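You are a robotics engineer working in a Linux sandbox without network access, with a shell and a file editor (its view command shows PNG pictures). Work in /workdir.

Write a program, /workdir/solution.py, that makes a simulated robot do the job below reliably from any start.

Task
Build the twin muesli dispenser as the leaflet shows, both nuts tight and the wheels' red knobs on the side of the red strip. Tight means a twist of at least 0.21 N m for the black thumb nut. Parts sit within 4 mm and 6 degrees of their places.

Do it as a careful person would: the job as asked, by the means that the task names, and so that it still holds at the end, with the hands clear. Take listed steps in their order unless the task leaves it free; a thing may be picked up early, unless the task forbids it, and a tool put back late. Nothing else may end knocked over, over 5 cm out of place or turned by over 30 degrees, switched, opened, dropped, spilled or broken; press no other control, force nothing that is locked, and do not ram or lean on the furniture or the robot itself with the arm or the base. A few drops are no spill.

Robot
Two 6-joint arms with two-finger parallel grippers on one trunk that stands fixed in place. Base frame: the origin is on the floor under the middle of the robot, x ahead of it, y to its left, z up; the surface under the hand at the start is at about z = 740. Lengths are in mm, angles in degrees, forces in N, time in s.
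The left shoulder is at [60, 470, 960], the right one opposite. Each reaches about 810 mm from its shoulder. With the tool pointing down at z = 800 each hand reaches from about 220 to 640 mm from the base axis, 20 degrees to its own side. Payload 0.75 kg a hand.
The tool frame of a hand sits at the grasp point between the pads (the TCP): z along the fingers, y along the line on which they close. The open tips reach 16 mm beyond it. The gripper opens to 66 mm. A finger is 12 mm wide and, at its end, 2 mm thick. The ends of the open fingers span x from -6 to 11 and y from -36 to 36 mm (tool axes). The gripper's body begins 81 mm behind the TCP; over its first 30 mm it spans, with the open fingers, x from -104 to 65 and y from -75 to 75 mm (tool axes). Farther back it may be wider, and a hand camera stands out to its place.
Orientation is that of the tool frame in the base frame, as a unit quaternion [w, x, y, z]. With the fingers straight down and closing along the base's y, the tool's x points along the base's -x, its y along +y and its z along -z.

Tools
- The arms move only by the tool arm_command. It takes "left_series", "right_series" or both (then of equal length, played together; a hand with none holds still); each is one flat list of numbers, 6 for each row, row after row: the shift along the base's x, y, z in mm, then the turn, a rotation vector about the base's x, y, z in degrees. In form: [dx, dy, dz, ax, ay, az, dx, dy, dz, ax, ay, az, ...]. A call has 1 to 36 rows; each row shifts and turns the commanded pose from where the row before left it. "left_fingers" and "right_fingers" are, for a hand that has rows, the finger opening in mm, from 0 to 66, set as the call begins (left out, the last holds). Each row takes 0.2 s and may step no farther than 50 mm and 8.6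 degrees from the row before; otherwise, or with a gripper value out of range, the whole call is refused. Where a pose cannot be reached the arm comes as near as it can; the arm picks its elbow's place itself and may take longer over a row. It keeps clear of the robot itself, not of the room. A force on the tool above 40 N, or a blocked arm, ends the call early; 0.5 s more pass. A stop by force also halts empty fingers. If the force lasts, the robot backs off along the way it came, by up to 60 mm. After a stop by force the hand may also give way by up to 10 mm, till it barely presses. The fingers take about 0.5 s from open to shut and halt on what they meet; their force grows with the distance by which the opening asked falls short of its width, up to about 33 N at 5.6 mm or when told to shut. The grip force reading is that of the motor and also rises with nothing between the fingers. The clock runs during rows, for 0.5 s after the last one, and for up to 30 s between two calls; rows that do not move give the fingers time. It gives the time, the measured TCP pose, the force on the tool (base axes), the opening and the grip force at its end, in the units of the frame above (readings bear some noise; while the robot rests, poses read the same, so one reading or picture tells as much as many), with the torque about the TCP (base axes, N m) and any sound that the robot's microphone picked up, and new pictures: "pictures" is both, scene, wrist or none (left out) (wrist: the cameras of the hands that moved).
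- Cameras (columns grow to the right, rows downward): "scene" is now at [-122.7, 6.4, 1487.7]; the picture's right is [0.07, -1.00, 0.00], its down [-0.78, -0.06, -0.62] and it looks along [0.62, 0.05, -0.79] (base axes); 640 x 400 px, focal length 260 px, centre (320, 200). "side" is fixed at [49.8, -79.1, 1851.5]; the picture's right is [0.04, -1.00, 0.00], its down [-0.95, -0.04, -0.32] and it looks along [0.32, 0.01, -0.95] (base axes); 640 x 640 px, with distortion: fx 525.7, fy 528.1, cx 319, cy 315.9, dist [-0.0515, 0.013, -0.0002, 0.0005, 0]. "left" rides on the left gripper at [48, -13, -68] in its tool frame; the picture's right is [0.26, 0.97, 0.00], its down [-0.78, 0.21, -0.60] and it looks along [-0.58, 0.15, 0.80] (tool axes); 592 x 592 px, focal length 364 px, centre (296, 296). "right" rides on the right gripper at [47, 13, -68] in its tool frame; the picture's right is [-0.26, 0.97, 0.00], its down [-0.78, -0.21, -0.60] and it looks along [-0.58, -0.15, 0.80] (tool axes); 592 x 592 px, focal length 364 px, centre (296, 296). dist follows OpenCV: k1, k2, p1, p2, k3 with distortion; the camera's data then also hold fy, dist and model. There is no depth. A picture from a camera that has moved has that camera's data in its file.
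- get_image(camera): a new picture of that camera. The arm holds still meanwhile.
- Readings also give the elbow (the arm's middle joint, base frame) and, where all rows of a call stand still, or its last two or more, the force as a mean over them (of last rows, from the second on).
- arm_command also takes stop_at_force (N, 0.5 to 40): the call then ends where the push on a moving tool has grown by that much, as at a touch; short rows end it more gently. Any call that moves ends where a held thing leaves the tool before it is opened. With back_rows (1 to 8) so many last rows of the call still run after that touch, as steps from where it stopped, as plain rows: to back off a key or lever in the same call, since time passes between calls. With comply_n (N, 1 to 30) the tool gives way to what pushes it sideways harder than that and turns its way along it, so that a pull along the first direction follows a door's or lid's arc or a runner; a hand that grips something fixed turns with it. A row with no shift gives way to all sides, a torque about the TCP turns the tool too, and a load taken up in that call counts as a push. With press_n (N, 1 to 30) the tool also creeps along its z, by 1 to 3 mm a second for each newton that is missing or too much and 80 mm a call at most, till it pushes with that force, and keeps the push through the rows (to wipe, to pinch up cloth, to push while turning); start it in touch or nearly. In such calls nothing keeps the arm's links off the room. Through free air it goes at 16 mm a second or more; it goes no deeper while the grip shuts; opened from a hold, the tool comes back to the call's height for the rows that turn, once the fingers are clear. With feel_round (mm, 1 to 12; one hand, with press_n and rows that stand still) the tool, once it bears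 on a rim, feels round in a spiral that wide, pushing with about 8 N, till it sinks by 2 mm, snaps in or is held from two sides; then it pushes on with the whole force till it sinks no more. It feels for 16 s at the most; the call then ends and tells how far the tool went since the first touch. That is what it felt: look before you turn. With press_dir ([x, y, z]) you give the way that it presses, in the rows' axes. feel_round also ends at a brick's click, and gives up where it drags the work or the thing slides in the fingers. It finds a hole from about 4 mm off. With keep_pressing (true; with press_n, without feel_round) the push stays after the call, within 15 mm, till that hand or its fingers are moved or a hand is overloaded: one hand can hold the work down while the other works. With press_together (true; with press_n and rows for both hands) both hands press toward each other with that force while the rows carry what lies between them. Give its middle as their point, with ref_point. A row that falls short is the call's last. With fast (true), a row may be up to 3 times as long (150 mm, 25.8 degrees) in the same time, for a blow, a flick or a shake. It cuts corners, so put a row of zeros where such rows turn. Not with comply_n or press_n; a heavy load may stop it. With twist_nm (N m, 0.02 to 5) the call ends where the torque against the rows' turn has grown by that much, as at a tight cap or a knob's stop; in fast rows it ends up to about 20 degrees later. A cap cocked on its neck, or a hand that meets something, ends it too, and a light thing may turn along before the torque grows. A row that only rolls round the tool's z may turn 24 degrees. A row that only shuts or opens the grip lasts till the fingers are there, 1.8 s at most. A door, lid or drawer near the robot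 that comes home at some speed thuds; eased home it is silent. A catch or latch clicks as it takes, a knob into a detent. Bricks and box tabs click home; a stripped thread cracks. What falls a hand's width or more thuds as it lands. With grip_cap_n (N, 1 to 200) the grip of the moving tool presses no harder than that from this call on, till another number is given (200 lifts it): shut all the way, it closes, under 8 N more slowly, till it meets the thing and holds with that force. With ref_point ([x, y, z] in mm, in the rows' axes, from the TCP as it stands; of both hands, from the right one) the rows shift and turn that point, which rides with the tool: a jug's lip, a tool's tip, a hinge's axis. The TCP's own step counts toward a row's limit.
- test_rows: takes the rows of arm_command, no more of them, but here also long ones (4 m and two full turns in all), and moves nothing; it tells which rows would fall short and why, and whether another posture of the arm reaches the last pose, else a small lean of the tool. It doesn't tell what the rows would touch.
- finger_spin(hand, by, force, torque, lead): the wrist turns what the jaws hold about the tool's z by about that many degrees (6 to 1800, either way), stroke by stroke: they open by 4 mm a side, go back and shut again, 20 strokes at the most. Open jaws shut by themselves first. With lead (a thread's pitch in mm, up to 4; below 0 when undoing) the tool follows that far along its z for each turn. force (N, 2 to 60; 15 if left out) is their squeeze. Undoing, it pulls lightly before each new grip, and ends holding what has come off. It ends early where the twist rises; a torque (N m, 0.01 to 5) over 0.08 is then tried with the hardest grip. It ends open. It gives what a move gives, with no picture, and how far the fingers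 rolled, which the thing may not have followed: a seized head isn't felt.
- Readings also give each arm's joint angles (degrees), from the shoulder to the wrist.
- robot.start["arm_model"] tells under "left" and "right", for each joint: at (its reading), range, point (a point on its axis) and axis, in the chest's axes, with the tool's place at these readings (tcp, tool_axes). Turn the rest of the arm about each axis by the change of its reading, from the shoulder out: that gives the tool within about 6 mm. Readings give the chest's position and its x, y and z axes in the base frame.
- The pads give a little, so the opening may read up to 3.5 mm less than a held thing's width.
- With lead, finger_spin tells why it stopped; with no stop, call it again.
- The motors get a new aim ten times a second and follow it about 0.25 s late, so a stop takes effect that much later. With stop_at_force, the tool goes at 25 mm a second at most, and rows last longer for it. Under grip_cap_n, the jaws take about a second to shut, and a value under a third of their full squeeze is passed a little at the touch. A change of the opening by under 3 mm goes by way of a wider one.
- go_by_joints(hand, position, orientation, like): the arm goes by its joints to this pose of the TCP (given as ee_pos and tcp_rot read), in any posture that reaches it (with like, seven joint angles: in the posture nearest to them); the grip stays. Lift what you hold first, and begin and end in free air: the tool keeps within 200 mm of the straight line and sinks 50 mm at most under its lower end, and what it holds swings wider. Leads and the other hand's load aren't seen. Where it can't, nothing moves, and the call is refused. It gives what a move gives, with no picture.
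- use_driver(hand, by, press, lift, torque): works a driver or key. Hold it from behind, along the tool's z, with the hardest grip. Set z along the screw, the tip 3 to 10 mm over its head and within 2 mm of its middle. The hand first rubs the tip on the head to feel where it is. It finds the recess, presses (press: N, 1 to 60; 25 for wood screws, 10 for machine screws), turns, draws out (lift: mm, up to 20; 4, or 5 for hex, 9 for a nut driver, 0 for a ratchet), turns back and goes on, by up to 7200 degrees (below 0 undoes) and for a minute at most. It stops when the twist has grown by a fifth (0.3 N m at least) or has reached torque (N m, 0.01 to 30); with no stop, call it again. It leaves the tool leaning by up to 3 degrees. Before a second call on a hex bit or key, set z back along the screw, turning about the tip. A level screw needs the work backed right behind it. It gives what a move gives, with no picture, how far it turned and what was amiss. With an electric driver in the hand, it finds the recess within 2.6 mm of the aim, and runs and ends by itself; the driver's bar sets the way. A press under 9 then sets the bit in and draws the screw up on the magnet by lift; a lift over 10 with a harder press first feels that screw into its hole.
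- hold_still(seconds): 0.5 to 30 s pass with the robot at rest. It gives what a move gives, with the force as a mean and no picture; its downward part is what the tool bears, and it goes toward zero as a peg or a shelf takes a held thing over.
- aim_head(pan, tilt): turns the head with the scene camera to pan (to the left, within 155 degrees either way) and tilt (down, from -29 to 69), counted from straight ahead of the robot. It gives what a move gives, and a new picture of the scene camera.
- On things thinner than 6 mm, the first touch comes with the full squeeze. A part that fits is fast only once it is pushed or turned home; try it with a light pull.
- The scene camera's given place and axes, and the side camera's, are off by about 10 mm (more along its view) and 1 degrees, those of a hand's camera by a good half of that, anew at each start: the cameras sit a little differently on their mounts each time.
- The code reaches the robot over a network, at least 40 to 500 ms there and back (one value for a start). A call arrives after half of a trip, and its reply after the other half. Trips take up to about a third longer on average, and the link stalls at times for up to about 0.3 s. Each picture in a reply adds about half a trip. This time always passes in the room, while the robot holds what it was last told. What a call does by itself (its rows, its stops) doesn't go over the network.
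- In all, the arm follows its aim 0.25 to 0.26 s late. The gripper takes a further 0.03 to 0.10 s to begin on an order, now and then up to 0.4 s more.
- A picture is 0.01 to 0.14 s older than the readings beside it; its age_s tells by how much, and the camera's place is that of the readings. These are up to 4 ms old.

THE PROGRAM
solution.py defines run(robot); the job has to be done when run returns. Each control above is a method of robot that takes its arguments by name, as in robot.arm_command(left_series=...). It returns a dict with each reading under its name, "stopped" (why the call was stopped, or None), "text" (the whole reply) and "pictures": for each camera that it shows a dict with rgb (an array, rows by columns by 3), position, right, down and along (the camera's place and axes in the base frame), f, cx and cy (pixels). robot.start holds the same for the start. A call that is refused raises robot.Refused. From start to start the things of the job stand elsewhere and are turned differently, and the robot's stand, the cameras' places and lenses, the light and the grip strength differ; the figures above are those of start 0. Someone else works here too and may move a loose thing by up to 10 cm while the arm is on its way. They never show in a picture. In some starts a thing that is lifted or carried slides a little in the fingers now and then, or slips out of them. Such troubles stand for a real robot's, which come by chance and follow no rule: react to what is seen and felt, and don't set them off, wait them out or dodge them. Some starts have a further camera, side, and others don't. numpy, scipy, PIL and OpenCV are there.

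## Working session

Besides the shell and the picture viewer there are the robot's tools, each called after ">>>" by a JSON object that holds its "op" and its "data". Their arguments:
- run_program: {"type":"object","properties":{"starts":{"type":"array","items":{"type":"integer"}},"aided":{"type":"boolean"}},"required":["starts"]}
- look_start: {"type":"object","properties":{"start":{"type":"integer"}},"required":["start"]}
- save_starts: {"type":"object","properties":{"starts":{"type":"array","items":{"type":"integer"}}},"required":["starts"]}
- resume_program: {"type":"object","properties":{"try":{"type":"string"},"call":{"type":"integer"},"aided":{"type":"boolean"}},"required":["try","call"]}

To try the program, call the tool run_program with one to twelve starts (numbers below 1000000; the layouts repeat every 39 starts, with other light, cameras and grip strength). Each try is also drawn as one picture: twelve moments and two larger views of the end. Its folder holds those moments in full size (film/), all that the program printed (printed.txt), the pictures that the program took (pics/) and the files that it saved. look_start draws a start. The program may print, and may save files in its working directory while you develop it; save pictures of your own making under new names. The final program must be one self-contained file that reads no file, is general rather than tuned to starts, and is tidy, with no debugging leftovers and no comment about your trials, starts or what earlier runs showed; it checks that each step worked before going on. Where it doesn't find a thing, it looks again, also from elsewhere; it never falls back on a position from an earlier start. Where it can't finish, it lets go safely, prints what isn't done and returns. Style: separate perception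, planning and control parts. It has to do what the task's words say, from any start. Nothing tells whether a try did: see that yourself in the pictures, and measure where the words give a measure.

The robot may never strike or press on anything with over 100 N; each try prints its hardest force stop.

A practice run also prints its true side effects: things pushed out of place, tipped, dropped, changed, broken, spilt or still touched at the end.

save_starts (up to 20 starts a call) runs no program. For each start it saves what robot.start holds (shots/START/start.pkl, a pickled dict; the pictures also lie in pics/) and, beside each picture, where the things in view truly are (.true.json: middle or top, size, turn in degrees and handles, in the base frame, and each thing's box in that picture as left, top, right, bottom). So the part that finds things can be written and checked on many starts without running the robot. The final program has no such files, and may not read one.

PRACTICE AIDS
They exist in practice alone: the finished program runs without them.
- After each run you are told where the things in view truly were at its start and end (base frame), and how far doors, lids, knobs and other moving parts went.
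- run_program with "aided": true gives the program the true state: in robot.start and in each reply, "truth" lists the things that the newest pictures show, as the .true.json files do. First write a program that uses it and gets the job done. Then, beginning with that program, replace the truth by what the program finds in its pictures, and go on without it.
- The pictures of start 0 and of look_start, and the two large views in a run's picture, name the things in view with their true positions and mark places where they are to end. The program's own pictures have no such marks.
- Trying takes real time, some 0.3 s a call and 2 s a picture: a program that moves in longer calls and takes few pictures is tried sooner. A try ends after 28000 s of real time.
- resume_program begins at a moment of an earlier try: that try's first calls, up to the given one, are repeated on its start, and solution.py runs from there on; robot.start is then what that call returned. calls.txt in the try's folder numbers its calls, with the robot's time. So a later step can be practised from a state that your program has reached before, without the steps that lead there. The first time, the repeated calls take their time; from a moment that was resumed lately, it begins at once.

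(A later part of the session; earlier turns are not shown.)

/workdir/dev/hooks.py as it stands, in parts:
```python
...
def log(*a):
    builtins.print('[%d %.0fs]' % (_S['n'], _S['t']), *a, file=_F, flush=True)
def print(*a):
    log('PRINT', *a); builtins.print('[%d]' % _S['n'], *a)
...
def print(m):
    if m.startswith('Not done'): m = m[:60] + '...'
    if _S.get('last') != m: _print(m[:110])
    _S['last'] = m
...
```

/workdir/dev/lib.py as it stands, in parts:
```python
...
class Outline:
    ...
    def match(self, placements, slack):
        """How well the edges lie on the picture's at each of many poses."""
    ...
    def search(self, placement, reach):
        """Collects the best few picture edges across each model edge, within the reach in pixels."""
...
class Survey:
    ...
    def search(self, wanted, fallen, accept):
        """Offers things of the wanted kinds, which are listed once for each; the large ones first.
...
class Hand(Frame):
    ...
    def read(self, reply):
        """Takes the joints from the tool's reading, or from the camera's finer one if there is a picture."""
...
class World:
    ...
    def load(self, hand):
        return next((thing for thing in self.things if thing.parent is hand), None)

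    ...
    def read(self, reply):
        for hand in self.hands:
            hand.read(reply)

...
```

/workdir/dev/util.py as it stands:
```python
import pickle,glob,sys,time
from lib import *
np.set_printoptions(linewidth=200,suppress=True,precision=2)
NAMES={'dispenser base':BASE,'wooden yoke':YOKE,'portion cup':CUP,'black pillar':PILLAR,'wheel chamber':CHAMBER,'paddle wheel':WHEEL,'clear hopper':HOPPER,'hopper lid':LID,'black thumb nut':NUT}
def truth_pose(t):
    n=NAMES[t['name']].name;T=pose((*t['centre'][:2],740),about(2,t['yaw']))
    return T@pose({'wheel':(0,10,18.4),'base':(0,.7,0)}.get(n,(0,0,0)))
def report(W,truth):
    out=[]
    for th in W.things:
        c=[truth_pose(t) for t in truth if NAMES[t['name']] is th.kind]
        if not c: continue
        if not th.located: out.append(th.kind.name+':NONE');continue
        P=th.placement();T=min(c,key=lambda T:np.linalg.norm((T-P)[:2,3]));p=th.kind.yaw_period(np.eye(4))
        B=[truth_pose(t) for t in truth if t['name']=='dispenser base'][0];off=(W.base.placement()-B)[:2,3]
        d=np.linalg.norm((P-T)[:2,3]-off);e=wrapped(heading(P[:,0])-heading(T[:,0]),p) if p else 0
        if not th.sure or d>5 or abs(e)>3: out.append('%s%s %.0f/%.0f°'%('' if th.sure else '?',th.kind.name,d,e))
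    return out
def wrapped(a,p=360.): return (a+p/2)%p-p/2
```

```bash
cd /workdir && awk '/TIGHTEN/{c++} c==2' runs/016_start11/log.txt | cut -c1-190 | head -45; echo; awk '/TIGHTEN/{c++} c==1' runs/016_start47/log.txt | cut -c1-190 | tail -50 | head -36
```

```text
[249 992s] TIGHTEN right tilt 16 angle 24 q [  37.5   52.    40.1   -1.6   72.3 -163.9]
[250 995s]  look r bas 0.70/164/7 yok 0.68/151/13 cha 0.89/147/6 whe 0.81/128/10 nut 0.74/76/3 lid 0.65/26/3  togo[  4.7   2.6 -33.   -0.5   0.4  -0. ] h 0.68 base [559.4  50.7  92.6] F[-8. 
[251 998s]  look r bas 0.78/166/11 yok 0.86/113/9 cha 0.92/127/1 whe 0.82/125/2 nut 0.68/82/1 lid 0.75/29/0  togo[-2.2 -2.6 -7.8 -0.5  0.8 -0.1] h 0.64 base [559.4  50.8  92.6] F[-9. -8. -1.
[252 1001s]  look r bas 0.79/141/5 yok 0.89/86/9 cha 0.90/123/1 whe 0.83/123/2 nut 0.62/83/1  togo[-0.6  0.2  1.9  0.2 -0.2  0.2] h 0.65 base [559.4  50.8  92.6] F[-6. -5. -1.] op 46.0  0.4s
[253 1004s]  look r bas 0.68/149/2 cup 0.51/33/0 WIDE(0.78) cha 0.88/141/1 yok 0.73/90/23 whe 0.63/118/13 nut 0.58/83/8  togo[-0.9 -0.7  1.7 -0.1  0.1 -0.3] h 0.80 base [559.4  50.8  92.6] F
[254 1007s]  look r bas 0.80/157/0 yok 0.76/87/21 whe 0.80/124/12 nut 0.62/60/2 lid 0.69/14/1  togo[-1.2 -0.6 -1.8 -0.   0.2 -0.1] h 0.78 base [559.5  50.6  92.7] F[-7. -6. -0.] op 26.8  0.8
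[255 1010s] TEXT arm_command stopped in row 3 (right hand): the torque grew by the amount asked; the commanded pose is now the measured one | stopped: stopped in row 3 (right hand): the torq
[255 1010s]   SCREW 24 -> roll 7.8 twist -0.28 op 26.6 [130.0]
[255 1010s]  look r bas 0.80/164/4 yok 0.86/84/10 nut 0.71/60/1 whe 0.80/86/4  togo[-2.  -0.2 -2.2  0.   0.4  6.9] h 0.72 base [559.2  51.   92.8] F[8. 9. 5.] op 26.6  0.6s
[256 1012s]   SCREW 10 -> roll 6.2 twist 0.50 op 26.7 
[257 1013s]   SCREW 4 -> roll 1.1 twist 0.16 op 26.7 
[258 1014s]   SCREW 4 -> roll 0.9 twist 0.23 op 27.3 
[259 1015s]   SCREW 4 -> roll 1.0 twist 0.16 op 27.3 
[260 1016s]   SCREW 4 -> roll 0.8 twist 0.26 op 27.4 
[261 1017s]   SCREW 4 -> roll 0.5 twist 0.21 op 27.3 
[263 1022s]  look r WIDE(0.32) bas 0.76/171/3 yok 0.85/165/11 cha 0.88/178/7 whe 0.79/128/14 nut 0.70/85/1 lid 0.80/40/2  togo[-11.6  -4.4 -17.4  -0.9   1.5  -4.1] h 0.66 base [555.1  50.6  
[264 1025s]  look r bas 0.80/167/9 yok 0.84/110/5 whe 0.83/132/1 nut 0.62/82/1 cha 0.93/84/7  togo[-0.2 -1.1 -7.4 -0.1  0.5 -1.7] h 0.60 base [555.1  50.7  90.8] F[ 4.  4. -1.] op 45.4  0.4s
[265 1028s]  look r bas 0.77/168/3 yok 0.87/110/12 whe 0.81/133/4 nut 0.67/82/1 cha 0.94/83/2  togo[-0.9 -0.7 -9.4 -0.   0.7 -1.2] h 0.56 base [555.2  50.7  90.8] F[-6. -6. -1.] op 45.4  0.5
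[266 1030s]  look r bas 0.76/168/5 yok 0.87/105/6 whe 0.81/133/3 nut 0.67/82/1 cha 0.95/79/1  togo[-1.  -0.9 -8.1 -0.1  0.7 -1. ] h 0.55 base [555.2  50.7  90.8] F[-8. -5. -0.] op 45.4  0.5s
[267 1033s]  look r bas 0.78/168/1 yok 0.87/99/5 whe 0.83/133/0 nut 0.66/64/0  togo[-1.4 -0.4 -8.3 -0.1  0.7 -0.8] h 0.53 base [555.2  50.7  90.9] F[-4. -4.  0.] op 28.3  0.7s
[268 1035s]   SCREW 4 -> roll 3.5 twist 0.04 op 27.6 
[269 1036s]   SCREW 10 -> roll 9.1 twist 0.21 op 26.6 
[270 1037s]   SCREW 4 -> roll 2.0 twist 0.19 op 26.7 
[271 1038s]   SCREW 4 -> roll 1.7 twist 0.23 op 26.6 
[272 1040s]   SCREW 4 -> roll 1.2 twist 0.27 op 26.6 
[274 1044s]  look r bas 0.80/189/3 yok 0.88/153/13 nut 0.78/63/0 whe 0.83/101/2  togo[  8.3  -3.2 -45.4   2.1   3.4  13.6] h 0.50 base [555.6  50.5  90.8] F[-5. -4. -1.] op 45.7  0.6s
[274 1044s] STATE install the nut at +135 mm along the base
[277 1058s]  look l bas 0.73/173/5 yok 0.79/204/5 cup 0.66/145/6 nut 0.75/91/2 lid 0.86/100/2  F[-0.  1. -1.] op 48.2  0.7s
[277 1058s] PICK nut left [469.  272.3 748.5] lean 0 tilt 10 drop 0.0 q [-24.2  25.5 104.6  -5.7  39.1  27.9]
[278 1062s]  look l bas 0.74/154/7 cup 0.66/119/5 nut 0.72/92/1 pil 0.96/77/1 lid 0.86/48/3  togo[  4.1  -2.6 -28.3   0.1   0.3  -0.1] F[-1.  0. -0.] op 48.2  0.3s
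[279 1065s]  look l bas 0.70/154/2 cup 0.58/112/9 nut 0.65/92/4 pil 0.96/54/1  togo[ 0.1  0.2  0.5  0.1 -0.   0.1] F[ 5. -1. -1.] op 48.2  0.3s
[281 1070s]  look l *nut 0.73/60/1 bas 0.76/105/7 pil 0.96/76/3 cup 0.59/52/1  inhand[-0.3 -0.  -0.1 -0.1  0.6 -0.1] F[ 4. -2. -2.] op 27.1  0.5s
[282 1075s]  look l *nut 0.72/60/0 bas 0.74/216/5 yok 0.74/149/11 cup 0.71/63/0  off[-2.5  1.6 29.1 -0.2 -0.1  0.2] inhand[-0.3 -0.  -0.   0.   0.5 -0.1] F[-1.  0. -1.] op 27.1  0.8s
[283 1078s]  look l *nut 0.74/60/0 bas 0.77/188/5 yok 0.75/133/10 cup 0.64/52/0  off[-1.8  2.  16.5  0.3  0.3  0. ] inhand[-0.3 -0.  -0.   0.   0.5 -0.1] F[ 1. -1.  0.] op 27.1  0.3s
[284 1080s]  look l *nut 0.74/60/0 bas 0.76/182/8 yok 0.75/134/2 cup 0.67/52/0  off[-0.4  1.2 16.3  0.2  0.   0.1] inhand[-0.2  0.  -0.1  0.   0.6 -0.1] F[ 0. -0.  0.] op 27.1  0.3s
[285 1083s]  look l *nut 0.74/60/0 WIDE(0.52) cup 0.68/50/0  off[-1.5  1.2 16.4 -0.1 -0.   0.2] inhand[-0.2  0.  -0.1  0.   0.6 -0.1] F[ 4. -2.  0.] op 27.1  2.2s
[286 1087s]  look l *nut 0.75/60/0 bas 0.70/187/16 yok 0.73/134/21  off[-0.7 -0.8 13.2 -0.   0.4 -0.3] inhand[-0.2  0.  -0.1  0.   0.7 -0.1] F[-0.  0. -1.] op 27.1  0.7s
[287 1090s]  look l *nut 0.72/60/0 bas 0.76/159/2 yok 0.77/109/6 cup 0.59/53/10  off[-0.4 -0.6  1.4 -0.1  0.4  0.2] inhand[-0.3  0.  -0.1  0.   0.8 -0.1] F[ 6. -3.  0.] op 27.1  0.5s
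[287 1090s]   PRESS nut to 3.7  -> h 1.4 [1.4 1.4]
[289 1095s]  look l bas 0.72/219/1 yok 0.79/168/3 cup 0.62/63/6 nut 0.66/92/2  togo[  8.1  -6.  -54.5   1.1   0.6 130.3] h 8.22 base [556.   50.6  90.8] F[ 2. -1. -0.] op 48.2  0.6s
[289 1095s] PLACED nut  [-0.8 -0.1  0.7  0.3  0.6  0.3]
[289 1095s] STATE fasten the nut at +135 mm along the base
[290 1102s]  look l hop 0.77/410/14 cha 0.67/252/5 bas 0.94/24/1 nut 0.66/91/0 yok 0.91/44/16 lid 0.70/20/0  F[10. -5.  1.] op 45.9  0.8s

[163 633s]   SCREW 10 -> roll 10.1 twist 0.03 op 28.7 
[164 634s]   SCREW 10 -> roll 9.9 twist 0.03 op 28.7 
[165 635s]   SCREW 10 -> roll 10.4 twist 0.06 op 28.7 
[166 636s]   SCREW 10 -> roll 10.4 twist 0.04 op 28.7 
[167 637s]   SCREW 10 -> roll 10.7 twist -0.00 op 28.7 
[168 638s]   SCREW 10 -> roll 10.6 twist 0.02 op 28.7 
[169 639s]   SCREW 10 -> roll 10.3 twist 0.07 op 28.7 
[170 640s]   SCREW 10 -> roll 9.5 twist 0.12 op 28.7 
[171 641s]   SCREW 10 -> roll 8.9 twist 0.23 op 28.7 
[172 642s]   SCREW 4 -> roll 2.5 twist 0.23 op 28.7 
[173 642s]   SCREW 4 -> roll 2.4 twist 0.27 op 28.7 
[174 643s]   SCREW 4 -> roll 2.1 twist 0.35 op 28.7 
[175 644s]   SCREW 4 -> roll 2.0 twist 0.25 op 28.6 
[176 645s]   SCREW 4 -> roll 1.7 twist 0.28 op 28.6 
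[177 646s]   SCREW 4 -> roll 2.0 twist 0.29 op 28.7 
[178 647s]   SCREW 4 -> roll 2.0 twist 0.29 op 28.7 
[179 648s]   SCREW 4 -> roll 2.2 twist 0.26 op 28.7 
[180 648s]   SCREW 4 -> roll 2.1 twist 0.26 op 28.6 
[181 649s]   SCREW 4 -> roll 2.4 twist 0.20 op 28.6 
[182 650s]   SCREW 4 -> roll 3.1 twist 0.13 op 28.8 
[183 651s]   SCREW 10 -> roll 9.7 twist -0.02 op 27.4 
[185 659s]  look l cha 0.86/310/1 bas 0.80/30/1 nut 0.63/92/1 yok 0.89/45/1  togo[ 1.   1.1 -0.4  0.1 -0.1  0.1] h 0.03 base [486.8 -64.5 -91.2] F[-4.  4. -2.] op 46.3  0.5s
[186 661s]  look l cha 0.83/243/0 bas 0.90/30/0 yok 0.84/42/0 nut 0.74/65/0  togo[ 1.2  0.8 -0.6  0.1 -0.1  0.1] h 0.04 base [486.8 -64.5 -91.2] F[ 4. -4.  0.] op 28.7  0.5s
[187 663s]   SCREW 10 -> roll 7.2 twist 0.32 op 28.6 
[188 664s]   SCREW 4 -> roll 2.1 twist 0.21 op 28.7 
[189 665s]   SCREW 4 -> roll 2.5 twist 0.20 op 28.6 
[190 666s]   SCREW 4 -> roll 2.3 twist 0.19 op 28.8 
[191 667s]   SCREW 4 -> roll 3.0 twist 0.06 op 28.7 
[192 668s]   SCREW 10 -> roll 10.3 twist -0.06 op 27.4 
[193 669s]   SCREW 10 -> roll 7.4 twist 0.43 op 26.8 
[195 672s]  look l bas 0.93/31/1 cha 0.82/184/0 yok 0.91/88/2 nut 0.61/92/0  togo[  0.3  -3.3 -29.    1.3   1.5  37.3] h -0.01 base [486.6 -64.7 -91.2] F[-1.  0. -1.] op 46.1  0.7s
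[195 672s] STATE install the nut at +135 mm along the base
[198 685s]  look r nut 0.66/91/2  F[10.  5. -2.] op 48.0  0.4s
[198 685s] PICK nut right [ 597.9 -207.3  748.4] lean 0 tilt 10 drop 0.0 q [29.9 55.4 48.3 -8.4 69.1 53.1]
[199 687s]  look r nut 0.61/92/1  togo[  4.9  -1.  -25.6  -0.1  -0.1   0.1] F[ 9.  5. -1.] op 48.0  0.4s
[200 690s]  look r nut 0.61/91/3  togo[-1.4  0.2 -5.5 -0.2  0.2  0.1] F[-8. -3. -0.] op 48.0  0.3s
```

```bash
cd /workdir && cat > tmp/nutturn.py <<'E'
import pickle,re,sys,glob,numpy as np
for d in sorted(glob.glob('runs/016_*')):
    L=open(d+'/log.txt').read().split('\n'); T=pickle.load(open(d+'/truth.pkl','rb'))
    segs=[];cur=None
    for l in L:
        m=re.match(r'\[(\d+) ',l)
        if not m: continue
        n=int(m.group(1))
        if 'TIGHTEN' in l: cur=dict(start=n,rows=[],desc=l[l.index('TIGHTEN'):][:34]);segs.append(cur)
        elif 'STATE' in l and cur is not None and 'end' not in cur: cur['end']=n
        elif 'SCREW' in l:
            m=re.search(r'SCREW (\d+) -> roll (\S+) twist (\S+) op (\S+) (\[.*\])?',l)
            cur['rows'].append((n,float(m.group(1)),float(m.group(2)),float(m.group(3)),m.group(5)))
    for s in segs:
        ys=[(r[0],eval(r[4])[0]) for r in s['rows'] if r[4] and eval(r[4])]
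        if not ys: continue
        # locate the nut
        n0=ys[0][0]; nut=[t for t in T[n0] if 'nut' in t['name'] and t['yaw']==ys[0][1]][0]; c=np.array(nut['centre'])
        def yaw(n):
            c_=[t for t in T[n] if 'nut' in t['name'] and np.linalg.norm(np.array(t['centre'])-c)<30]
            return (c_[0]['yaw'],c_[0]['centre'][2]) if c_ else None
        seq=[(n,yaw(n)) for n in sorted(T) if s['start']<=n<=s.get('end',9999) and yaw(n)]
        tot=0
        for (a,ya),(b,yb) in zip(seq,seq[1:]):
            cmd=sum(min(r[1],abs(r[2])) for r in s['rows'] if a<r[0]<=b)
            dy=ya[0]-yb[0]; dy+=360*round((cmd-dy)/360); tot+=dy
        print(d[-7:],s['desc'],s['start'],s.get('end'),'total',tot,'z',seq[0][1][1],seq[-1][1][1],'last',[r[3] for r in s['rows'][-8:]])
print(nut)
E
python tmp/nutturn.py
```

```text
start11 TIGHTEN right tilt 24 angle 104 q  117 241 total 2177.0 z 860.0 852.0 last [-0.03, -0.09, -0.06, -0.04, -0.06, -0.08, -0.07, 0.07]
start11 TIGHTEN right tilt 16 angle 24 q [ 249 274 total 14.0 z 852.0 852.0 last [0.16, 0.26, 0.21, 0.04, 0.21, 0.19, 0.23, 0.27]
start11 TIGHTEN left tilt 0 angle 288 q [  290 350 total 2175.0 z 860.0 852.0 last [0.06, 0.15, 0.25, 0.29, 0.29, 0.33, 0.34, 0.34]
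start12 TIGHTEN left tilt 0 angle 288 q [  94 171 total 2178.0 z 860.0 852.0 last [0.04, 0.13, 0.12, 0.22, 0.3, 0.31, 0.32, 0.39]
start12 TIGHTEN right tilt 0 angle 288 q [ 188 262 total 2037.0 z 860.0 853.0 last [0.09, 0.05, 0.09, 0.25, 0.3, 0.28, 0.36, 0.37]
start13 TIGHTEN right tilt 0 angle 288 q [ 113 173 total 2177.0 z 860.0 852.0 last [0.09, 0.06, 0.22, 0.3, 0.27, 0.32, 0.36, 0.34]
start13 TIGHTEN left tilt 0 angle 288 q [  191 273 total 2176.0 z 860.0 852.0 last [0.02, 0.23, 0.25, 0.26, 0.31, 0.35, 0.33, 0.35]
start15 TIGHTEN left tilt 0 angle 288 q [  127 215 total 2177.0 z 860.0 852.0 last [0.23, 0.24, 0.12, 0.03, 0.23, 0.23, 0.28, 0.37]
start15 TIGHTEN right tilt 0 angle 288 q [ 230 311 total 2238.0 z 860.0 852.0 last [0.23, 0.24, 0.28, 0.24, 0.3, 0.31, 0.36, 0.38]
start19 TIGHTEN left tilt 0 angle 288 q [  108 186 total 2214.0 z 860.0 852.0 last [0.02, 0.06, 0.08, 0.21, 0.26, 0.31, 0.35, 0.36]
start19 TIGHTEN right tilt 0 angle 288 q [ 205 282 total 2176.0 z 860.0 852.0 last [0.19, 0.14, 0.06, 0.28, 0.28, 0.33, 0.36, 0.4]
start21 TIGHTEN left tilt 0 angle 288 q [  140 216 total 2179.0 z 860.0 852.0 last [0.07, 0.11, 0.22, 0.28, 0.32, 0.34, 0.34, 0.38]
start21 TIGHTEN right tilt 0 angle 288 q [ 232 305 total 2202.0 z 860.0 852.0 last [0.17, 0.27, 0.27, 0.29, 0.27, 0.34, 0.32, 0.38]
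start25 TIGHTEN left tilt 0 angle 288 q [  109 192 total 2174.0 z 860.0 852.0 last [0.1, 0.13, 0.08, 0.21, 0.3, 0.25, 0.39, 0.35]
start25 TIGHTEN right tilt 16 angle 120 q  211 318 total 2266.0 z 860.0 852.0 last [0.25, 0.21, 0.26, 0.27, 0.27, 0.36, 0.3, 0.34]
start46 TIGHTEN left tilt 0 angle 288 q [  86 169 total 2236.0 z 860.0 852.0 last [0.22, 0.14, 0.03, 0.3, 0.29, 0.33, 0.36, 0.35]
start46 TIGHTEN right tilt 0 angle 288 q [ 188 261 total 2178.0 z 860.0 852.0 last [0.1, 0.15, 0.23, 0.25, 0.27, 0.34, 0.35, 0.34]
start47 TIGHTEN left tilt 8 angle 160 q [- 100 195 total 2185.0 z 860.0 852.0 last [-0.02, 0.32, 0.21, 0.2, 0.19, 0.06, -0.06, 0.43]
start47 TIGHTEN right tilt 0 angle 288 q [ 212 312 total 2179.0 z 860.0 852.0 last [0.31, 0.15, 0.05, 0.14, 0.2, 0.3, 0.34, 0.35]
_start9 TIGHTEN left tilt 0 angle 288 q [  101 187 total 2195.0 z 860.0 852.0 last [0.23, 0.25, 0.21, 0.13, -0.02, 0.22, 0.26, 0.36]
_start9 TIGHTEN right tilt 0 angle 288 q [ 201 276 total 2197.0 z 860.0 852.0 last [0.13, 0.19, 0.23, 0.3, 0.28, 0.34, 0.37, 0.35]
{'name': 'black thumb nut', 'centre': [483.0, -105.0, 859.0], 'size': [30.0, 30.0, 17.0], 'yaw': -79.0, 'tilt': 0, 'foot_top_z': [851.0, 868.0]}
```

```bash
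cd /workdir && cat tmp/mont.py; python tmp/mont.py tmp/m.png 3 runs/016_start11/o227.jpg runs/016_start11/o233.jpg runs/016_start11/o235.jpg runs/016_start11/o239.jpg runs/016_start11/o240.jpg runs/016_start11/o241.jpg; python - <<'E'
import pickle
T=pickle.load(open('/workdir/runs/016_start11/truth.pkl','rb'))
for n in (227,230,232,233,235,237,239,240,241,246,255,263,274):
    print(n,[(t['name'][-5:],t['centre'],t['yaw'],t['tilt']) for t in T.get(n,[]) if t['name'][-4:] in('base','yoke') or 'nut' in t['name']])
E
```

```text
import sys,cv2,numpy as np
out=sys.argv[1];cols=int(sys.argv[2]);fs=sys.argv[3:]
ims=[]
for f in fs:
    im=cv2.imread(f); 
    c=np.zeros((592,592,3),np.uint8)
    if im.shape[1]>592: im=cv2.resize(im,None,fx=592/im.shape[1],fy=592/im.shape[1],interpolation=cv2.INTER_AREA)
    c[:im.shape[0],:im.shape[1]]=im[:592]
    cv2.putText(c,f.split('/')[-1][:-4],(5,585),0,.6,(0,255,255),1);ims.append(c)
while len(ims)%cols: ims.append(ims[0]*0)
cv2.imwrite(out,np.vstack([np.hstack(ims[i:i+cols]) for i in range(0,len(ims),cols)]))
227 [(' base', [563.0, 50.0, 801.0], 92.0, 0), (' yoke', [562.0, 50.0, 839.0], -88.0, 1), ('b nut', [474.0, 271.0, 748.0], -31.0, 0), ('b nut', [567.0, -85.0, 853.0], -32.0, 0)]
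230 [(' base', [563.0, 49.0, 801.0], 92.0, 0), (' yoke', [562.0, 50.0, 839.0], -88.0, 0), ('b nut', [474.0, 271.0, 748.0], -31.0, 0), ('b nut', [567.0, -85.0, 853.0], -135.0, 0)]
232 [(' base', [563.0, 49.0, 801.0], 92.0, 0), (' yoke', [563.0, 50.0, 839.0], -88.0, 0), ('b nut', [474.0, 271.0, 748.0], -31.0, 0), ('b nut', [567.0, -85.0, 853.0], -135.0, 0)]
233 [(' base', [563.0, 49.0, 801.0], 92.0, 0), (' yoke', [563.0, 50.0, 839.0], -88.0, 0), ('b nut', [474.0, 271.0, 748.0], -31.0, 0), ('b nut', [567.0, -85.0, 853.0], -135.0, 0)]
235 [(' base', [563.0, 49.0, 801.0], 92.0, 0), (' yoke', [563.0, 50.0, 839.0], -88.0, 0), ('b nut', [474.0, 271.0, 748.0], -31.0, 0), ('b nut', [567.0, -85.0, 853.0], -135.0, 0)]
237 [(' base', [564.0, 49.0, 801.0], 92.0, 0), (' yoke', [563.0, 50.0, 839.0], -88.0, 0), ('b nut', [474.0, 271.0, 748.0], -31.0, 0), ('b nut', [568.0, -86.0, 852.0], 138.0, 0)]
239 [(' base', [564.0, 49.0, 801.0], 92.0, 0), (' yoke', [563.0, 50.0, 839.0], -88.0, 0), ('b nut', [474.0, 271.0, 748.0], -31.0, 0), ('b nut', [568.0, -86.0, 852.0], 138.0, 0)]
240 [(' base', [564.0, 49.0, 801.0], 92.0, 0), (' yoke', [563.0, 50.0, 839.0], -88.0, 0), ('b nut', [474.0, 271.0, 748.0], -31.0, 0), ('b nut', [568.0, -86.0, 852.0], 138.0, 0)]
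241 [(' base', [564.0, 49.0, 801.0], 92.0, 0), (' yoke', [563.0, 50.0, 839.0], -88.0, 0), ('b nut', [474.0, 271.0, 748.0], -31.0, 0), ('b nut', [568.0, -86.0, 852.0], 138.0, 0)]
246 [(' base', [564.0, 49.0, 801.0], 92.0, 0), (' yoke', [563.0, 50.0, 839.0], -88.0, 0), ('b nut', [474.0, 271.0, 748.0], -31.0, 0), ('b nut', [568.0, -86.0, 852.0], 138.0, 0)]
255 [(' base', [564.0, 49.0, 801.0], 92.0, 0), (' yoke', [563.0, 50.0, 839.0], -88.0, 0), ('b nut', [474.0, 271.0, 748.0], -31.0, 0), ('b nut', [568.0, -86.0, 852.0], 130.0, 0)]
263 [(' base', [559.0, 49.0, 801.0], 90.0, 0), (' yoke', [559.0, 50.0, 839.0], -90.0, 0), ('b nut', [474.0, 271.0, 748.0], -31.0, 0), ('b nut', [560.0, -86.0, 852.0], 124.0, 0)]
274 [(' base', [559.0, 49.0, 801.0], 90.0, 0), (' yoke', [559.0, 50.0, 839.0], -90.0, 0), ('b nut', [474.0, 271.0, 748.0], -31.0, 0), ('b nut', [560.0, -86.0, 852.0], 124.0, 0)]
```

View /workdir/tmp/m.png

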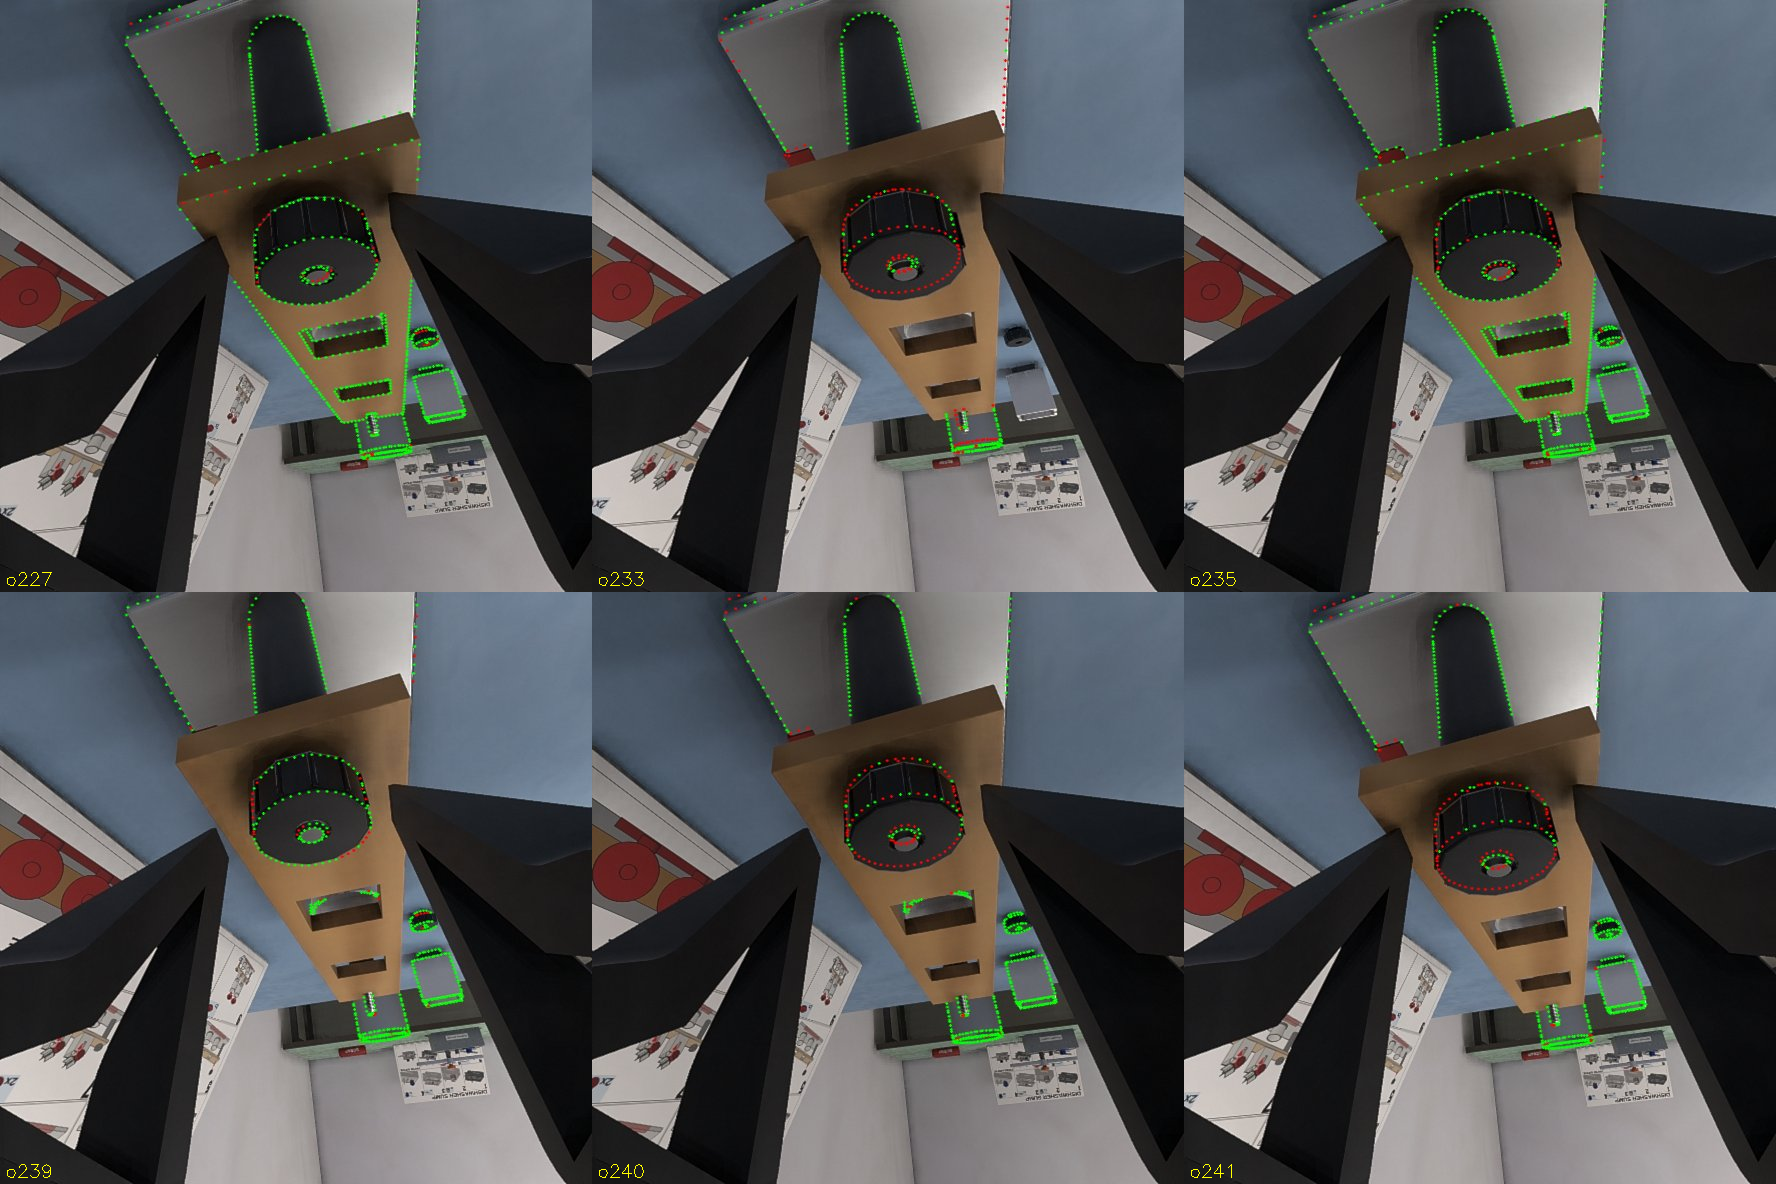

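```bash
cd /workdir && sed -n 60,267p src/30_edges.py; cat dev/t_world.py
```

```text
        for solid in shape.solids:
            corners = carry(placement, solid)
            if corners[:, 2].mean() > 10:
                outline = cv2.convexHull(np.clip(self.project(corners) * 8, -1e5, 1e5).astype(np.int32))
                cv2.fillConvexPoly(mask, outline, 1, shift=3)
        self.hidden |= cv2.dilate(mask, disc(grow))

    def responses(self, slack):
        """For eight directions, how well an edge across that direction shows within the slack of each pixel."""
        if slack not in self._responses:
            level = cv2.blur(self.rgb, (7, 7))
            gx, gy = (colour_steps(cv2.Sobel(self.rgb, cv2.CV_32F, dx, 1 - dx) / 8, level) * CHANNEL_GAINS
                      for dx in (1, 0))
            xx, xy, yy = ((a * b).sum(-1).astype(np.float32) for a, b in ((gx, gx), (gx, gy), (gy, gy)))
            energy = xx + yy + 1e-9
            strength = energy / (energy + 0.035 ** 2) * (self.hidden == 0)
            maps = []
            for angle in np.arange(8) * np.pi / 8:
                c, s = math.cos(angle), math.sin(angle)
                along = (c * c * xx + 2 * c * s * xy + s * s * yy) / energy
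                sharp = (strength * along ** 6).astype(np.float32)
                soft = cv2.GaussianBlur(cv2.dilate(sharp, disc(slack)), (0, 0), 0.5 + 0.7 * slack)
                maps.append(soft - 0.6 * cv2.blur(soft, (31, 31)))
            self._responses[slack] = np.array(maps)
        return self._responses[slack]


def disc(radius):
    return cv2.getStructuringElement(cv2.MORPH_ELLIPSE, (2 * radius + 1, 2 * radius + 1))


def cast_rays(rays, bodies, margin=0.0):
    """Distance and material of what each of the camera's rays meets first among (shape, pose) pairs."""
    depth, material = np.full(len(rays), np.inf), np.full(len(rays), UNKNOWN)
    for shape, placement in bodies:
        found, kind = shape.cast(inverse(placement)[:3, 3], rays @ placement[:3, :3], margin)
        nearer = found < depth
        depth[nearer], material[nearer] = found[nearer], kind[nearer]
    return depth, material


def image_normals(view, points, tangents):
    along = unit(view.project(points + 0.1 * tangents) - view.project(points))
    return np.c_[-along[:, 1], along[:, 0]]


class Outline:
    """The edges of one thing that should show in a view, and the picture's edges near them."""

    def __init__(self, view, shape, placement, others=(), behind=UNKNOWN, gap=3.0):
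        self.view = view
        points, tangents = shape.edges(inverse(placement)[:3, 3])
        seen, directions = carry(placement, points), tangents @ placement[:3, :3].T
        pixels = view.project(seen)
        length = np.linalg.norm(view.project(seen + shape.spacing * directions) - pixels, axis=1)
        share = np.minimum(length / gap, 1.0)
        keep = np.diff(np.r_[0, np.floor(np.cumsum(share) + 1e-6)]) > 0
        keep = np.nonzero(keep & (seen[:, 2] > 15) & view.shows(pixels))[0]
        distance = np.linalg.norm(seen[keep], axis=1)
        rays = seen[keep] / distance[:, None]
        free = cast_rays(rays, [(shape, placement)], -0.25)[0] > distance - 1.0
        free &= cast_rays(rays, others, 0.5)[0] > distance - 4.0
        keep = keep[free]
        self.points, self.tangents = points[keep], tangents[keep]
        normals = image_normals(view, seen[keep], directions[keep])
        sides = np.vstack([pixels[keep] - 2 * normals, pixels[keep] + 2 * normals])
        materials = cast_rays(view.rays(sides), [(shape, placement), *others])[1].reshape(2, -1)
        before, after = LOOKS[np.where(materials == UNKNOWN, behind, materials)]
        self.expected = np.clip((after[:, :3] - before[:, :3]) / np.hypot(after[:, 3:], before[:, 3:]), -2, 2) / 2
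        self.weights = np.where((materials[0] == materials[1]) & (materials[0] != UNKNOWN), 0.6, 1.0)

    def __len__(self):
        return len(self.points)

    def match(self, placements, slack):
        """How well the edges lie on the picture's at each of many poses."""
        seen = np.einsum("kij,nj->kni", placements[:, :3, :3], self.points) + placements[:, None, :3, 3]
        middle = placements[len(placements) // 2]
        normals = image_normals(self.view, carry(middle, self.points), self.tangents @ middle[:3, :3].T)
        bins = np.rint(np.arctan2(normals[:, 1], normals[:, 0]) * 8 / np.pi).astype(int) % 8
        pixels = np.clip(np.rint(self.view.project(seen)), 0, self.view.size - 1).astype(int)
        return self.view.responses(slack)[bins, pixels[..., 1], pixels[..., 0]] @ self.weights / self.weights.sum()

    def search(self, placement, reach):
        """Collects the best few picture edges across each model edge, within the reach in pixels."""
        seen = carry(placement, self.points)
        self.origins = self.view.project(seen)
        self.normals = image_normals(self.view, seen, self.tangents @ placement[:3, :3].T)
        offsets = np.arange(-reach - 2, reach + 3.0)
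        line = self.origins[:, None] + offsets[:, None] * self.normals[:, None]
        sideways = (self.normals[:, ::-1] * (1, -1))[:, None]
        profile = sum(self.view.colours(line + k * sideways) for k in (-1.2, 0, 1.2)) / 3
        raw = (profile[:, 2:] - profile[:, :-2]) / 2
        steps = colour_steps(raw, cv2.blur(profile, (7, 1))[:, 1:-1]) * CHANNEL_GAINS
        size = np.linalg.norm(steps, axis=-1)
        against = (np.maximum(-steps * self.expected[:, None], 0) * np.abs(steps)).sum(-1) / (size ** 2 + 1e-9)
        slope = np.sqrt((raw ** 2).sum(-1) + 2 * (raw[..., 2] - raw[..., 0]) ** 2)
        left, top, right = slope[:, :-2], slope[:, 1:-1], slope[:, 2:]
        quality = (size ** 2 / (size ** 2 + 0.03 ** 2) * (1 - against) ** 3)[:, 1:-1]
        quality *= (top > left) & (top >= right) & self.view.shows(line[:, 2:-2], 1)
        places = offsets[2:-2] + np.clip(0.5 * (left - right) / np.minimum(left - 2 * top + right, -1e-6), -0.5, 0.5)
        best = np.argsort(-quality, axis=1)[:, :5]
        self.offsets, self.quality = np.take_along_axis(places, best, 1), np.take_along_axis(quality, best, 1)

    def misfit(self, placement, spread):
        """Each edge's distance to its likeliest picture edge, a weight, and the distance's slope by the pose."""
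        seen = carry(placement, self.points)
        moved = ((self.view.project(seen) - self.origins) * self.normals).sum(1)
        gaps = self.offsets - moved[:, None]
        likely = self.quality * np.exp(-0.5 * (gaps / spread) ** 2)
        rows, pick = np.arange(len(gaps)), likely.argmax(1)
        z = seen[:, 2:]
        slope = np.c_[self.normals, -(self.normals * seen[:, :2] / z).sum(1)] * self.view.focal / z
        jacobian = np.c_[slope, np.radians(np.cross(seen - placement[:3, 3], slope))]
        return gaps[rows, pick], likely[rows, pick] * self.weights, jacobian

    def support(self, placement):
        """The share of the edges that lie on an edge of the picture."""
        return self.misfit(placement, 1.2)[1].sum() / self.weights.sum()


@dataclass
class Sighting:
    """A thing's pose in a camera's frame, with the information and the remaining pull of the picture's edges."""
    placement: np.ndarray
    information: np.ndarray
    pull: np.ndarray
    support: float = 1.0
    edges: int = 0
    surprise: float = 0.0


def settle(outline, placement, expected, prior, spreads):
    """Moves a pose onto the picture's edges, trusting ever closer ones only."""
    for spread in spreads:
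        outline.search(placement, int(2.5 * spread) + 1)
        for _ in range(3):
            gaps, weights, jacobian = outline.misfit(placement, spread)
            weighted = jacobian.T * weights / max(spread, 1.2) ** 2
            pull = weighted @ gaps - prior @ step_between(expected, placement)
            placement = nudged(placement, np.linalg.solve(weighted @ jacobian + prior, pull))
    return placement


def likely_poses(outline, expected, covariance, count):
    """Tries a grid of poses over the doubt; gives the best few distinct ones, and the grid's step in pixels."""
    outline.search(expected, 1)
    jacobian = outline.misfit(expected, 1.0)[2]
    root = np.linalg.cholesky(covariance)
    motions, directions = np.linalg.eigh(root.T @ jacobian.T @ jacobian @ root / len(outline))
    motions = np.sqrt(np.maximum(motions, 1e-9))
    if motions.max() < 0.8:
        return [expected], 1
    for slack in 1, 2, 3, 5, 8, 12:
        halves = np.floor(3.2 * motions / (1.1 * slack) + 0.35).astype(int)
        if np.prod(2 * halves + 1.0) <= 40000:
            break
    cells = np.indices(2 * halves + 1).reshape(6, -1).T - halves
    scaled = cells * 1.1 * slack / motions
    near = (scaled ** 2).sum(1) < 3.6 ** 2
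    cells, scaled = cells[near], scaled[near]
    steps = scaled @ (root @ directions).T
    poses = np.tile(expected, (len(steps), 1, 1))
    poses[:, :3, :3] = turn(steps[:, 3:]) @ expected[:3, :3]
    poses[:, :3, 3] += steps[:, :3]
    scores = outline.match(poses, slack) - 0.003 * (scaled ** 2).sum(1)
    best = []
    while len(best) < count and scores.max() > -np.inf:
        best.append(scores.argmax())
        scores[np.abs(cells - cells[best[-1]]).max(1) <= 1] = -np.inf
    return poses[best], slack


def sight(view, shape, expected, covariance, others=(), behind=UNKNOWN, tries=4):
    """Looks for a thing within the doubt about its expected pose. None if too little of it is in view."""
    outline = Outline(view, shape, expected, others, behind, gap=5.0)
    if len(outline) < 10:
        return None
    covariance = covariance + 1e-6 * np.eye(6)
    prior = np.linalg.inv(covariance)
    starts, slack = likely_poses(outline, expected, covariance, tries)

    def surprise(placement):
        step = step_between(expected, placement)
        return step @ prior @ step

    def merit(start):
        local = outline if slack < 3 else Outline(view, shape, start, others, behind, gap=5.0)
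        if len(local) < 10:
            return -1.0, start
        placement = settle(local, start, expected, prior, [s for s in (8, 5, 3, 2, 1.3) if s <= slack + 1.5])
        return local.support(placement) - 0.006 * surprise(placement), placement

    placement = max(map(merit, starts), key=lambda found: found[0])[1]
    outline = Outline(view, shape, placement, others, behind)
    if len(outline) < 12:
        return None
    placement = settle(outline, placement, expected, prior, (1.5, 1.0))
    gaps, weights, jacobian = outline.misfit(placement, 1.0)
    weighted = jacobian.T * weights / 1.2 ** 2
    towards = carry(placement, outline.points).mean(0)
    floor = block_diag(np.outer(towards, towards) * 0.004 ** 2 + 0.15 ** 2 * np.eye(3), 0.15 ** 2 * np.eye(3))
    floor = lever(placement[:3, 3] - towards) @ floor @ lever(placement[:3, 3] - towards).T
    damping = np.linalg.inv(np.eye(6) + weighted @ jacobian @ floor)
    return Sighting(placement, damping @ weighted @ jacobian, damping @ weighted @ gaps,
                    outline.support(placement), len(outline), surprise(placement))


from util import *
for a in sys.argv[1:]:
    L=pickle.load(open(f'/workdir/runs/008_start{a}/log.pkl','rb'));W=World(L[0][2])
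    print('==',a,[W.find_fingers(h,L[0][2]['pictures'][h.name]) for h in W.hands])
    r=[r for t,s,r in L if t=='scene'][0];W.read(r);W.glimpse(r['pictures']['scene']);truth=r['truth']
    looks=[(s,r) for t,s,r in L if t=='look'];txt=''
    for k in (4,10,3,2,1,0,5,9,8,7,6,11):
        s,r=looks[k];t0=time.time();W.read(r);h=[h for h in W.hands if h.name==s][0]
        seen=W.look(h,r['pictures'][s]);txt+=' %d/%d(%.0fs)'%(len(seen),len(W.unsure()),time.time()-t0)
        bad=[x for x in report(W,truth) if x[0]!='?' and 'NONE' not in x]
        if bad:txt+=str(bad)
    print(txt,report(W,truth),flush=True)
```

```bash
cd /workdir && grep -n "PICK yoke" runs/016_start14/log.txt; awk '/PICK yoke/{c++} c==1' runs/016_start14/log.txt | cut -c1-200 | head -24; grep -B4 "PICK yoke" runs/016_start14/log.txt | cut -c1-220; ls runs/016_start14/state*; ls runs/016_start14/pics | head -8; cat runs/016_start14/pics/000_left.json | head -c 600
```

```text
87:[80 348s] PICK yoke right [ 388.3 -105.6  745. ] lean 0 tilt 30 drop 0.0 q [ 36.1  26.3 110.9  49.4  30.  -82.9]
[80 348s] PICK yoke right [ 388.3 -105.6  745. ] lean 0 tilt 30 drop 0.0 q [ 36.1  26.3 110.9  49.4  30.  -82.9]
[81 354s]  look r bas 0.75/181/1 yok 0.57/228/3 hop 0.95/59/1 cha 0.77/190/2 cup 0.69/115/2 pil 0.93/83/1 nut 0.79/46/0  togo[  1.6  15.8 -24.3   0.3  -0.2   0.2] F[-3. -3. -0.] op 66.0  1.2s
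[82 358s]  look r bas 0.73/160/1 yok 0.56/206/2 hop 0.83/67/1 cha 0.73/169/2 cup 0.78/57/5 pil 0.94/74/0 nut 0.82/47/0  togo[-0.3 -0.   0.8 -0.   0.2 -0. ] F[ 2.  1. -2.] op 66.0  2.0s
[84 364s]  look r *yok 0.54/202/0 bas 0.74/153/0 hop 0.94/78/0 cha 0.77/195/2 cup 0.75/73/1 pil 0.92/82/1  inhand[-0.3 -0.1 -0.3 -0.1 -0.2 -0. ] F[ 3.  2. -3.] op 57.5  1.8s
[85 372s]  look r *yok 0.52/202/0 hop 0.90/162/1  off[-1.4 -0.2 48.8  0.2 -0.5 -0.2] inhand[-0.4 -0.1 -0.2 -0.1 -0.3 -0. ] F[ 2.  2. -1.] op 57.5  2.1s
[86 377s]  look r *yok 0.52/202/0 hop 0.86/206/1  off[-2.8 -0.6 33.4 -0.2  0.4  0.4] inhand[-0.4 -0.1 -0.2 -0.  -0.3 -0.1] F[ 1.  1. -2.] op 57.5  2.4s
[87 381s]  look r *yok 0.52/202/0 hop 0.86/190/3  off[-0.1 -0.3 31.5 -0.1 -0.2 -0.2] inhand[-0.4 -0.1 -0.2 -0.  -0.3 -0.1] F[ 8.  6. -0.] op 57.5  2.3s
[88 386s]  look r hop 0.75/232/2 whe 0.77/25/1  off[-2.4 -1.7 17.1 -0.4  0.7 -0.1] inhand[-0.4 -0.1 -0.2 -0.  -0.3 -0.1] F[-5. -3. -3.] op 57.5  2.0s
[88 386s]   PRESS yoke to 21.2  -> h 17.1 [18.1 16.1]
[89 390s]  look r hop 0.78/224/0 whe 0.92/15/0  off[-0.4 -0.5 16.5 -0.2  0.   0.1] inhand[-0.4 -0.1 -0.2 -0.  -0.3 -0.1] F[ 7.  5. -0.] op 57.5  2.1s
[90 395s]  look r cha 0.53/41/5 hop 0.67/234/4 whe 0.72/50/0  off[-1.7 -0.9 -1.7 -0.6  0.5  0.2] inhand[-0.4 -0.1 -0.2 -0.  -0.2 -0.1] F[ 8.  6. -2.] op 57.5  2.2s
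[90 395s]   PRESS yoke to 3.0  -> h -1.7 [-0.3 -3.2]
[92 402s]  look r MISS:yok1 hop 0.91/226/1 MISS:cha1 whe 0.84/100/0 nut 0.85/31/2  F[6. 5. 1.] op 66.1 unsure ['chamber'] 2.5s
[93 409s]  look r bas 0.61/266/1 MISS:yok2 hop 0.91/235/0 cha 0.87/168/0 MISS:cup1 lid 0.87/43/0 whe 0.84/75/0  F[ 0.  1. -1.] op 66.1 unsure ['chamber'] 2.1s
[93 409s] PRINT Setback: the yoke is not where it was put.
[93 409s] STATE clear_hands
[95 417s] GLIMPSE ['yoke [610.  13. 745.] 0', 'chamber [535. 265. 777.] 0']
[95 417s]   TRUE [('wooden yoke', [520.0, 9.0, 833.0], -92.0, 18), ('wheel chamber', [528.0, 268.0, 777.0], -150.0, 0), ('wheel chamber', [640.0, -191.0, 777.0], -160.0, 0)]
[96 423s]  look l bas 0.59/535/1 hop 0.98/266/0 cha 0.78/186/0 cup 0.53/159/2 whe 0.61/127/0 MISS:cup2 pil 0.64/89/1  togo[ 192.4  -90.  -211.7    2.2  -24.9  129.4] F[-3.  4. -2.] op 66.2 unsure ['yo
[98 437s]  look r bas 0.51/553/1 hop 0.93/255/0 cha 0.85/172/0 MISS:cup3 MISS:cup1 pil 0.83/79/2 whe 0.52/75/0  togo[ 188.4  131.9 -240.1   27.2  -12.5   10.6] F[-3. -0. -1.] op 66.1 unsure ['yoke', '
[99 448s]  look r MISS:cup4 hop 0.92/229/0 cha 0.83/161/0 MISS:cup2 whe 0.81/73/0 MISS:pil1  togo[ 100.5  131.2 -215.5    9.5   -4.5   10.8] F[-2. -2. -2.] op 66.1 unsure ['yoke', 'chamber'] 2.6s
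[101 460s]  look l MISS:cup5 pil 0.60/73/0 cha 0.95/44/0  togo[ 117.   -72.8 -208.6    3.2  -11.   110.5] F[ 6. -6.  1.] op 66.2 unsure ['yoke', 'chamber'] 7.5s
[102 474s]  look l whe 0.80/165/1 MISS:cup6 cup 0.54/133/1 nut 0.81/42/3 nut 0.80/32/5 cha 0.92/170/9  togo[   0.9  -84.4 -173.8   70.2   -5.5  -25.2] F[-6.  2. -3.] op 66.2 unsure ['yoke'] 6.8s
[103 484s]  look l hop 0.79/415/3 lid 0.84/174/1 cha 0.83/107/1  togo[ -23.5 -417.5 -173.7   41.     4.   -47.1] F[-2.  0. -1.] op 66.2 unsure ['yoke'] 0.8s
[77 333s] PLACED pillar  [ 0.1 -0.3 -0.1  0.1  0.2  0.1]
[77 333s] STATE install the yoke at +0 mm along the base
[79 344s]  look r bas 0.77/212/2 yok 0.55/246/9 hop 1.04/108/0 cha 0.74/175/3 cup 0.77/127/10 pil 0.91/81/1 nut 0.77/42/0  F[-0. -0. -1.] op 66.0  1.6s
[80 348s]  look r bas 0.78/202/1 yok 0.57/229/1 hop 1.05/110/0 cha 0.73/180/2 cup 0.74/123/4 pil 0.92/86/1 nut 0.77/42/0  F[ 0.  0. -1.] op 66.0  2.8s
[80 348s] PICK yoke right [ 388.3 -105.6  745. ] lean 0 tilt 30 drop 0.0 q [ 36.1  26.3 110.9  49.4  30.  -82.9]
runs/016_start14/state000.bin
runs/016_start14/state029.bin
runs/016_start14/state041.bin
runs/016_start14/state053.bin
runs/016_start14/state065.bin
runs/016_start14/state077.bin
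runs/016_start14/state093.bin
runs/016_start14/state116.bin
runs/016_start14/state140.bin
runs/016_start14/state164.bin
runs/016_start14/state189.bin
runs/016_start14/state214.bin
runs/016_start14/state238.bin
runs/016_start14/state248.bin
000_left.json
000_left.png
000_right.json
000_right.png
000_scene.json
000_scene.png
000_side.json
000_side.png
{"position": [275.9, 130.0, 1079.8], "right": [-0.2519, 0.9677, 0.0157], "down": [0.7816, 0.1939, 0.5928], "along": [0.5706, 0.1616, -0.8052], "f": 363.7, "cx": 296.0, "cy": 296.0, "age_s": 0.032}
```

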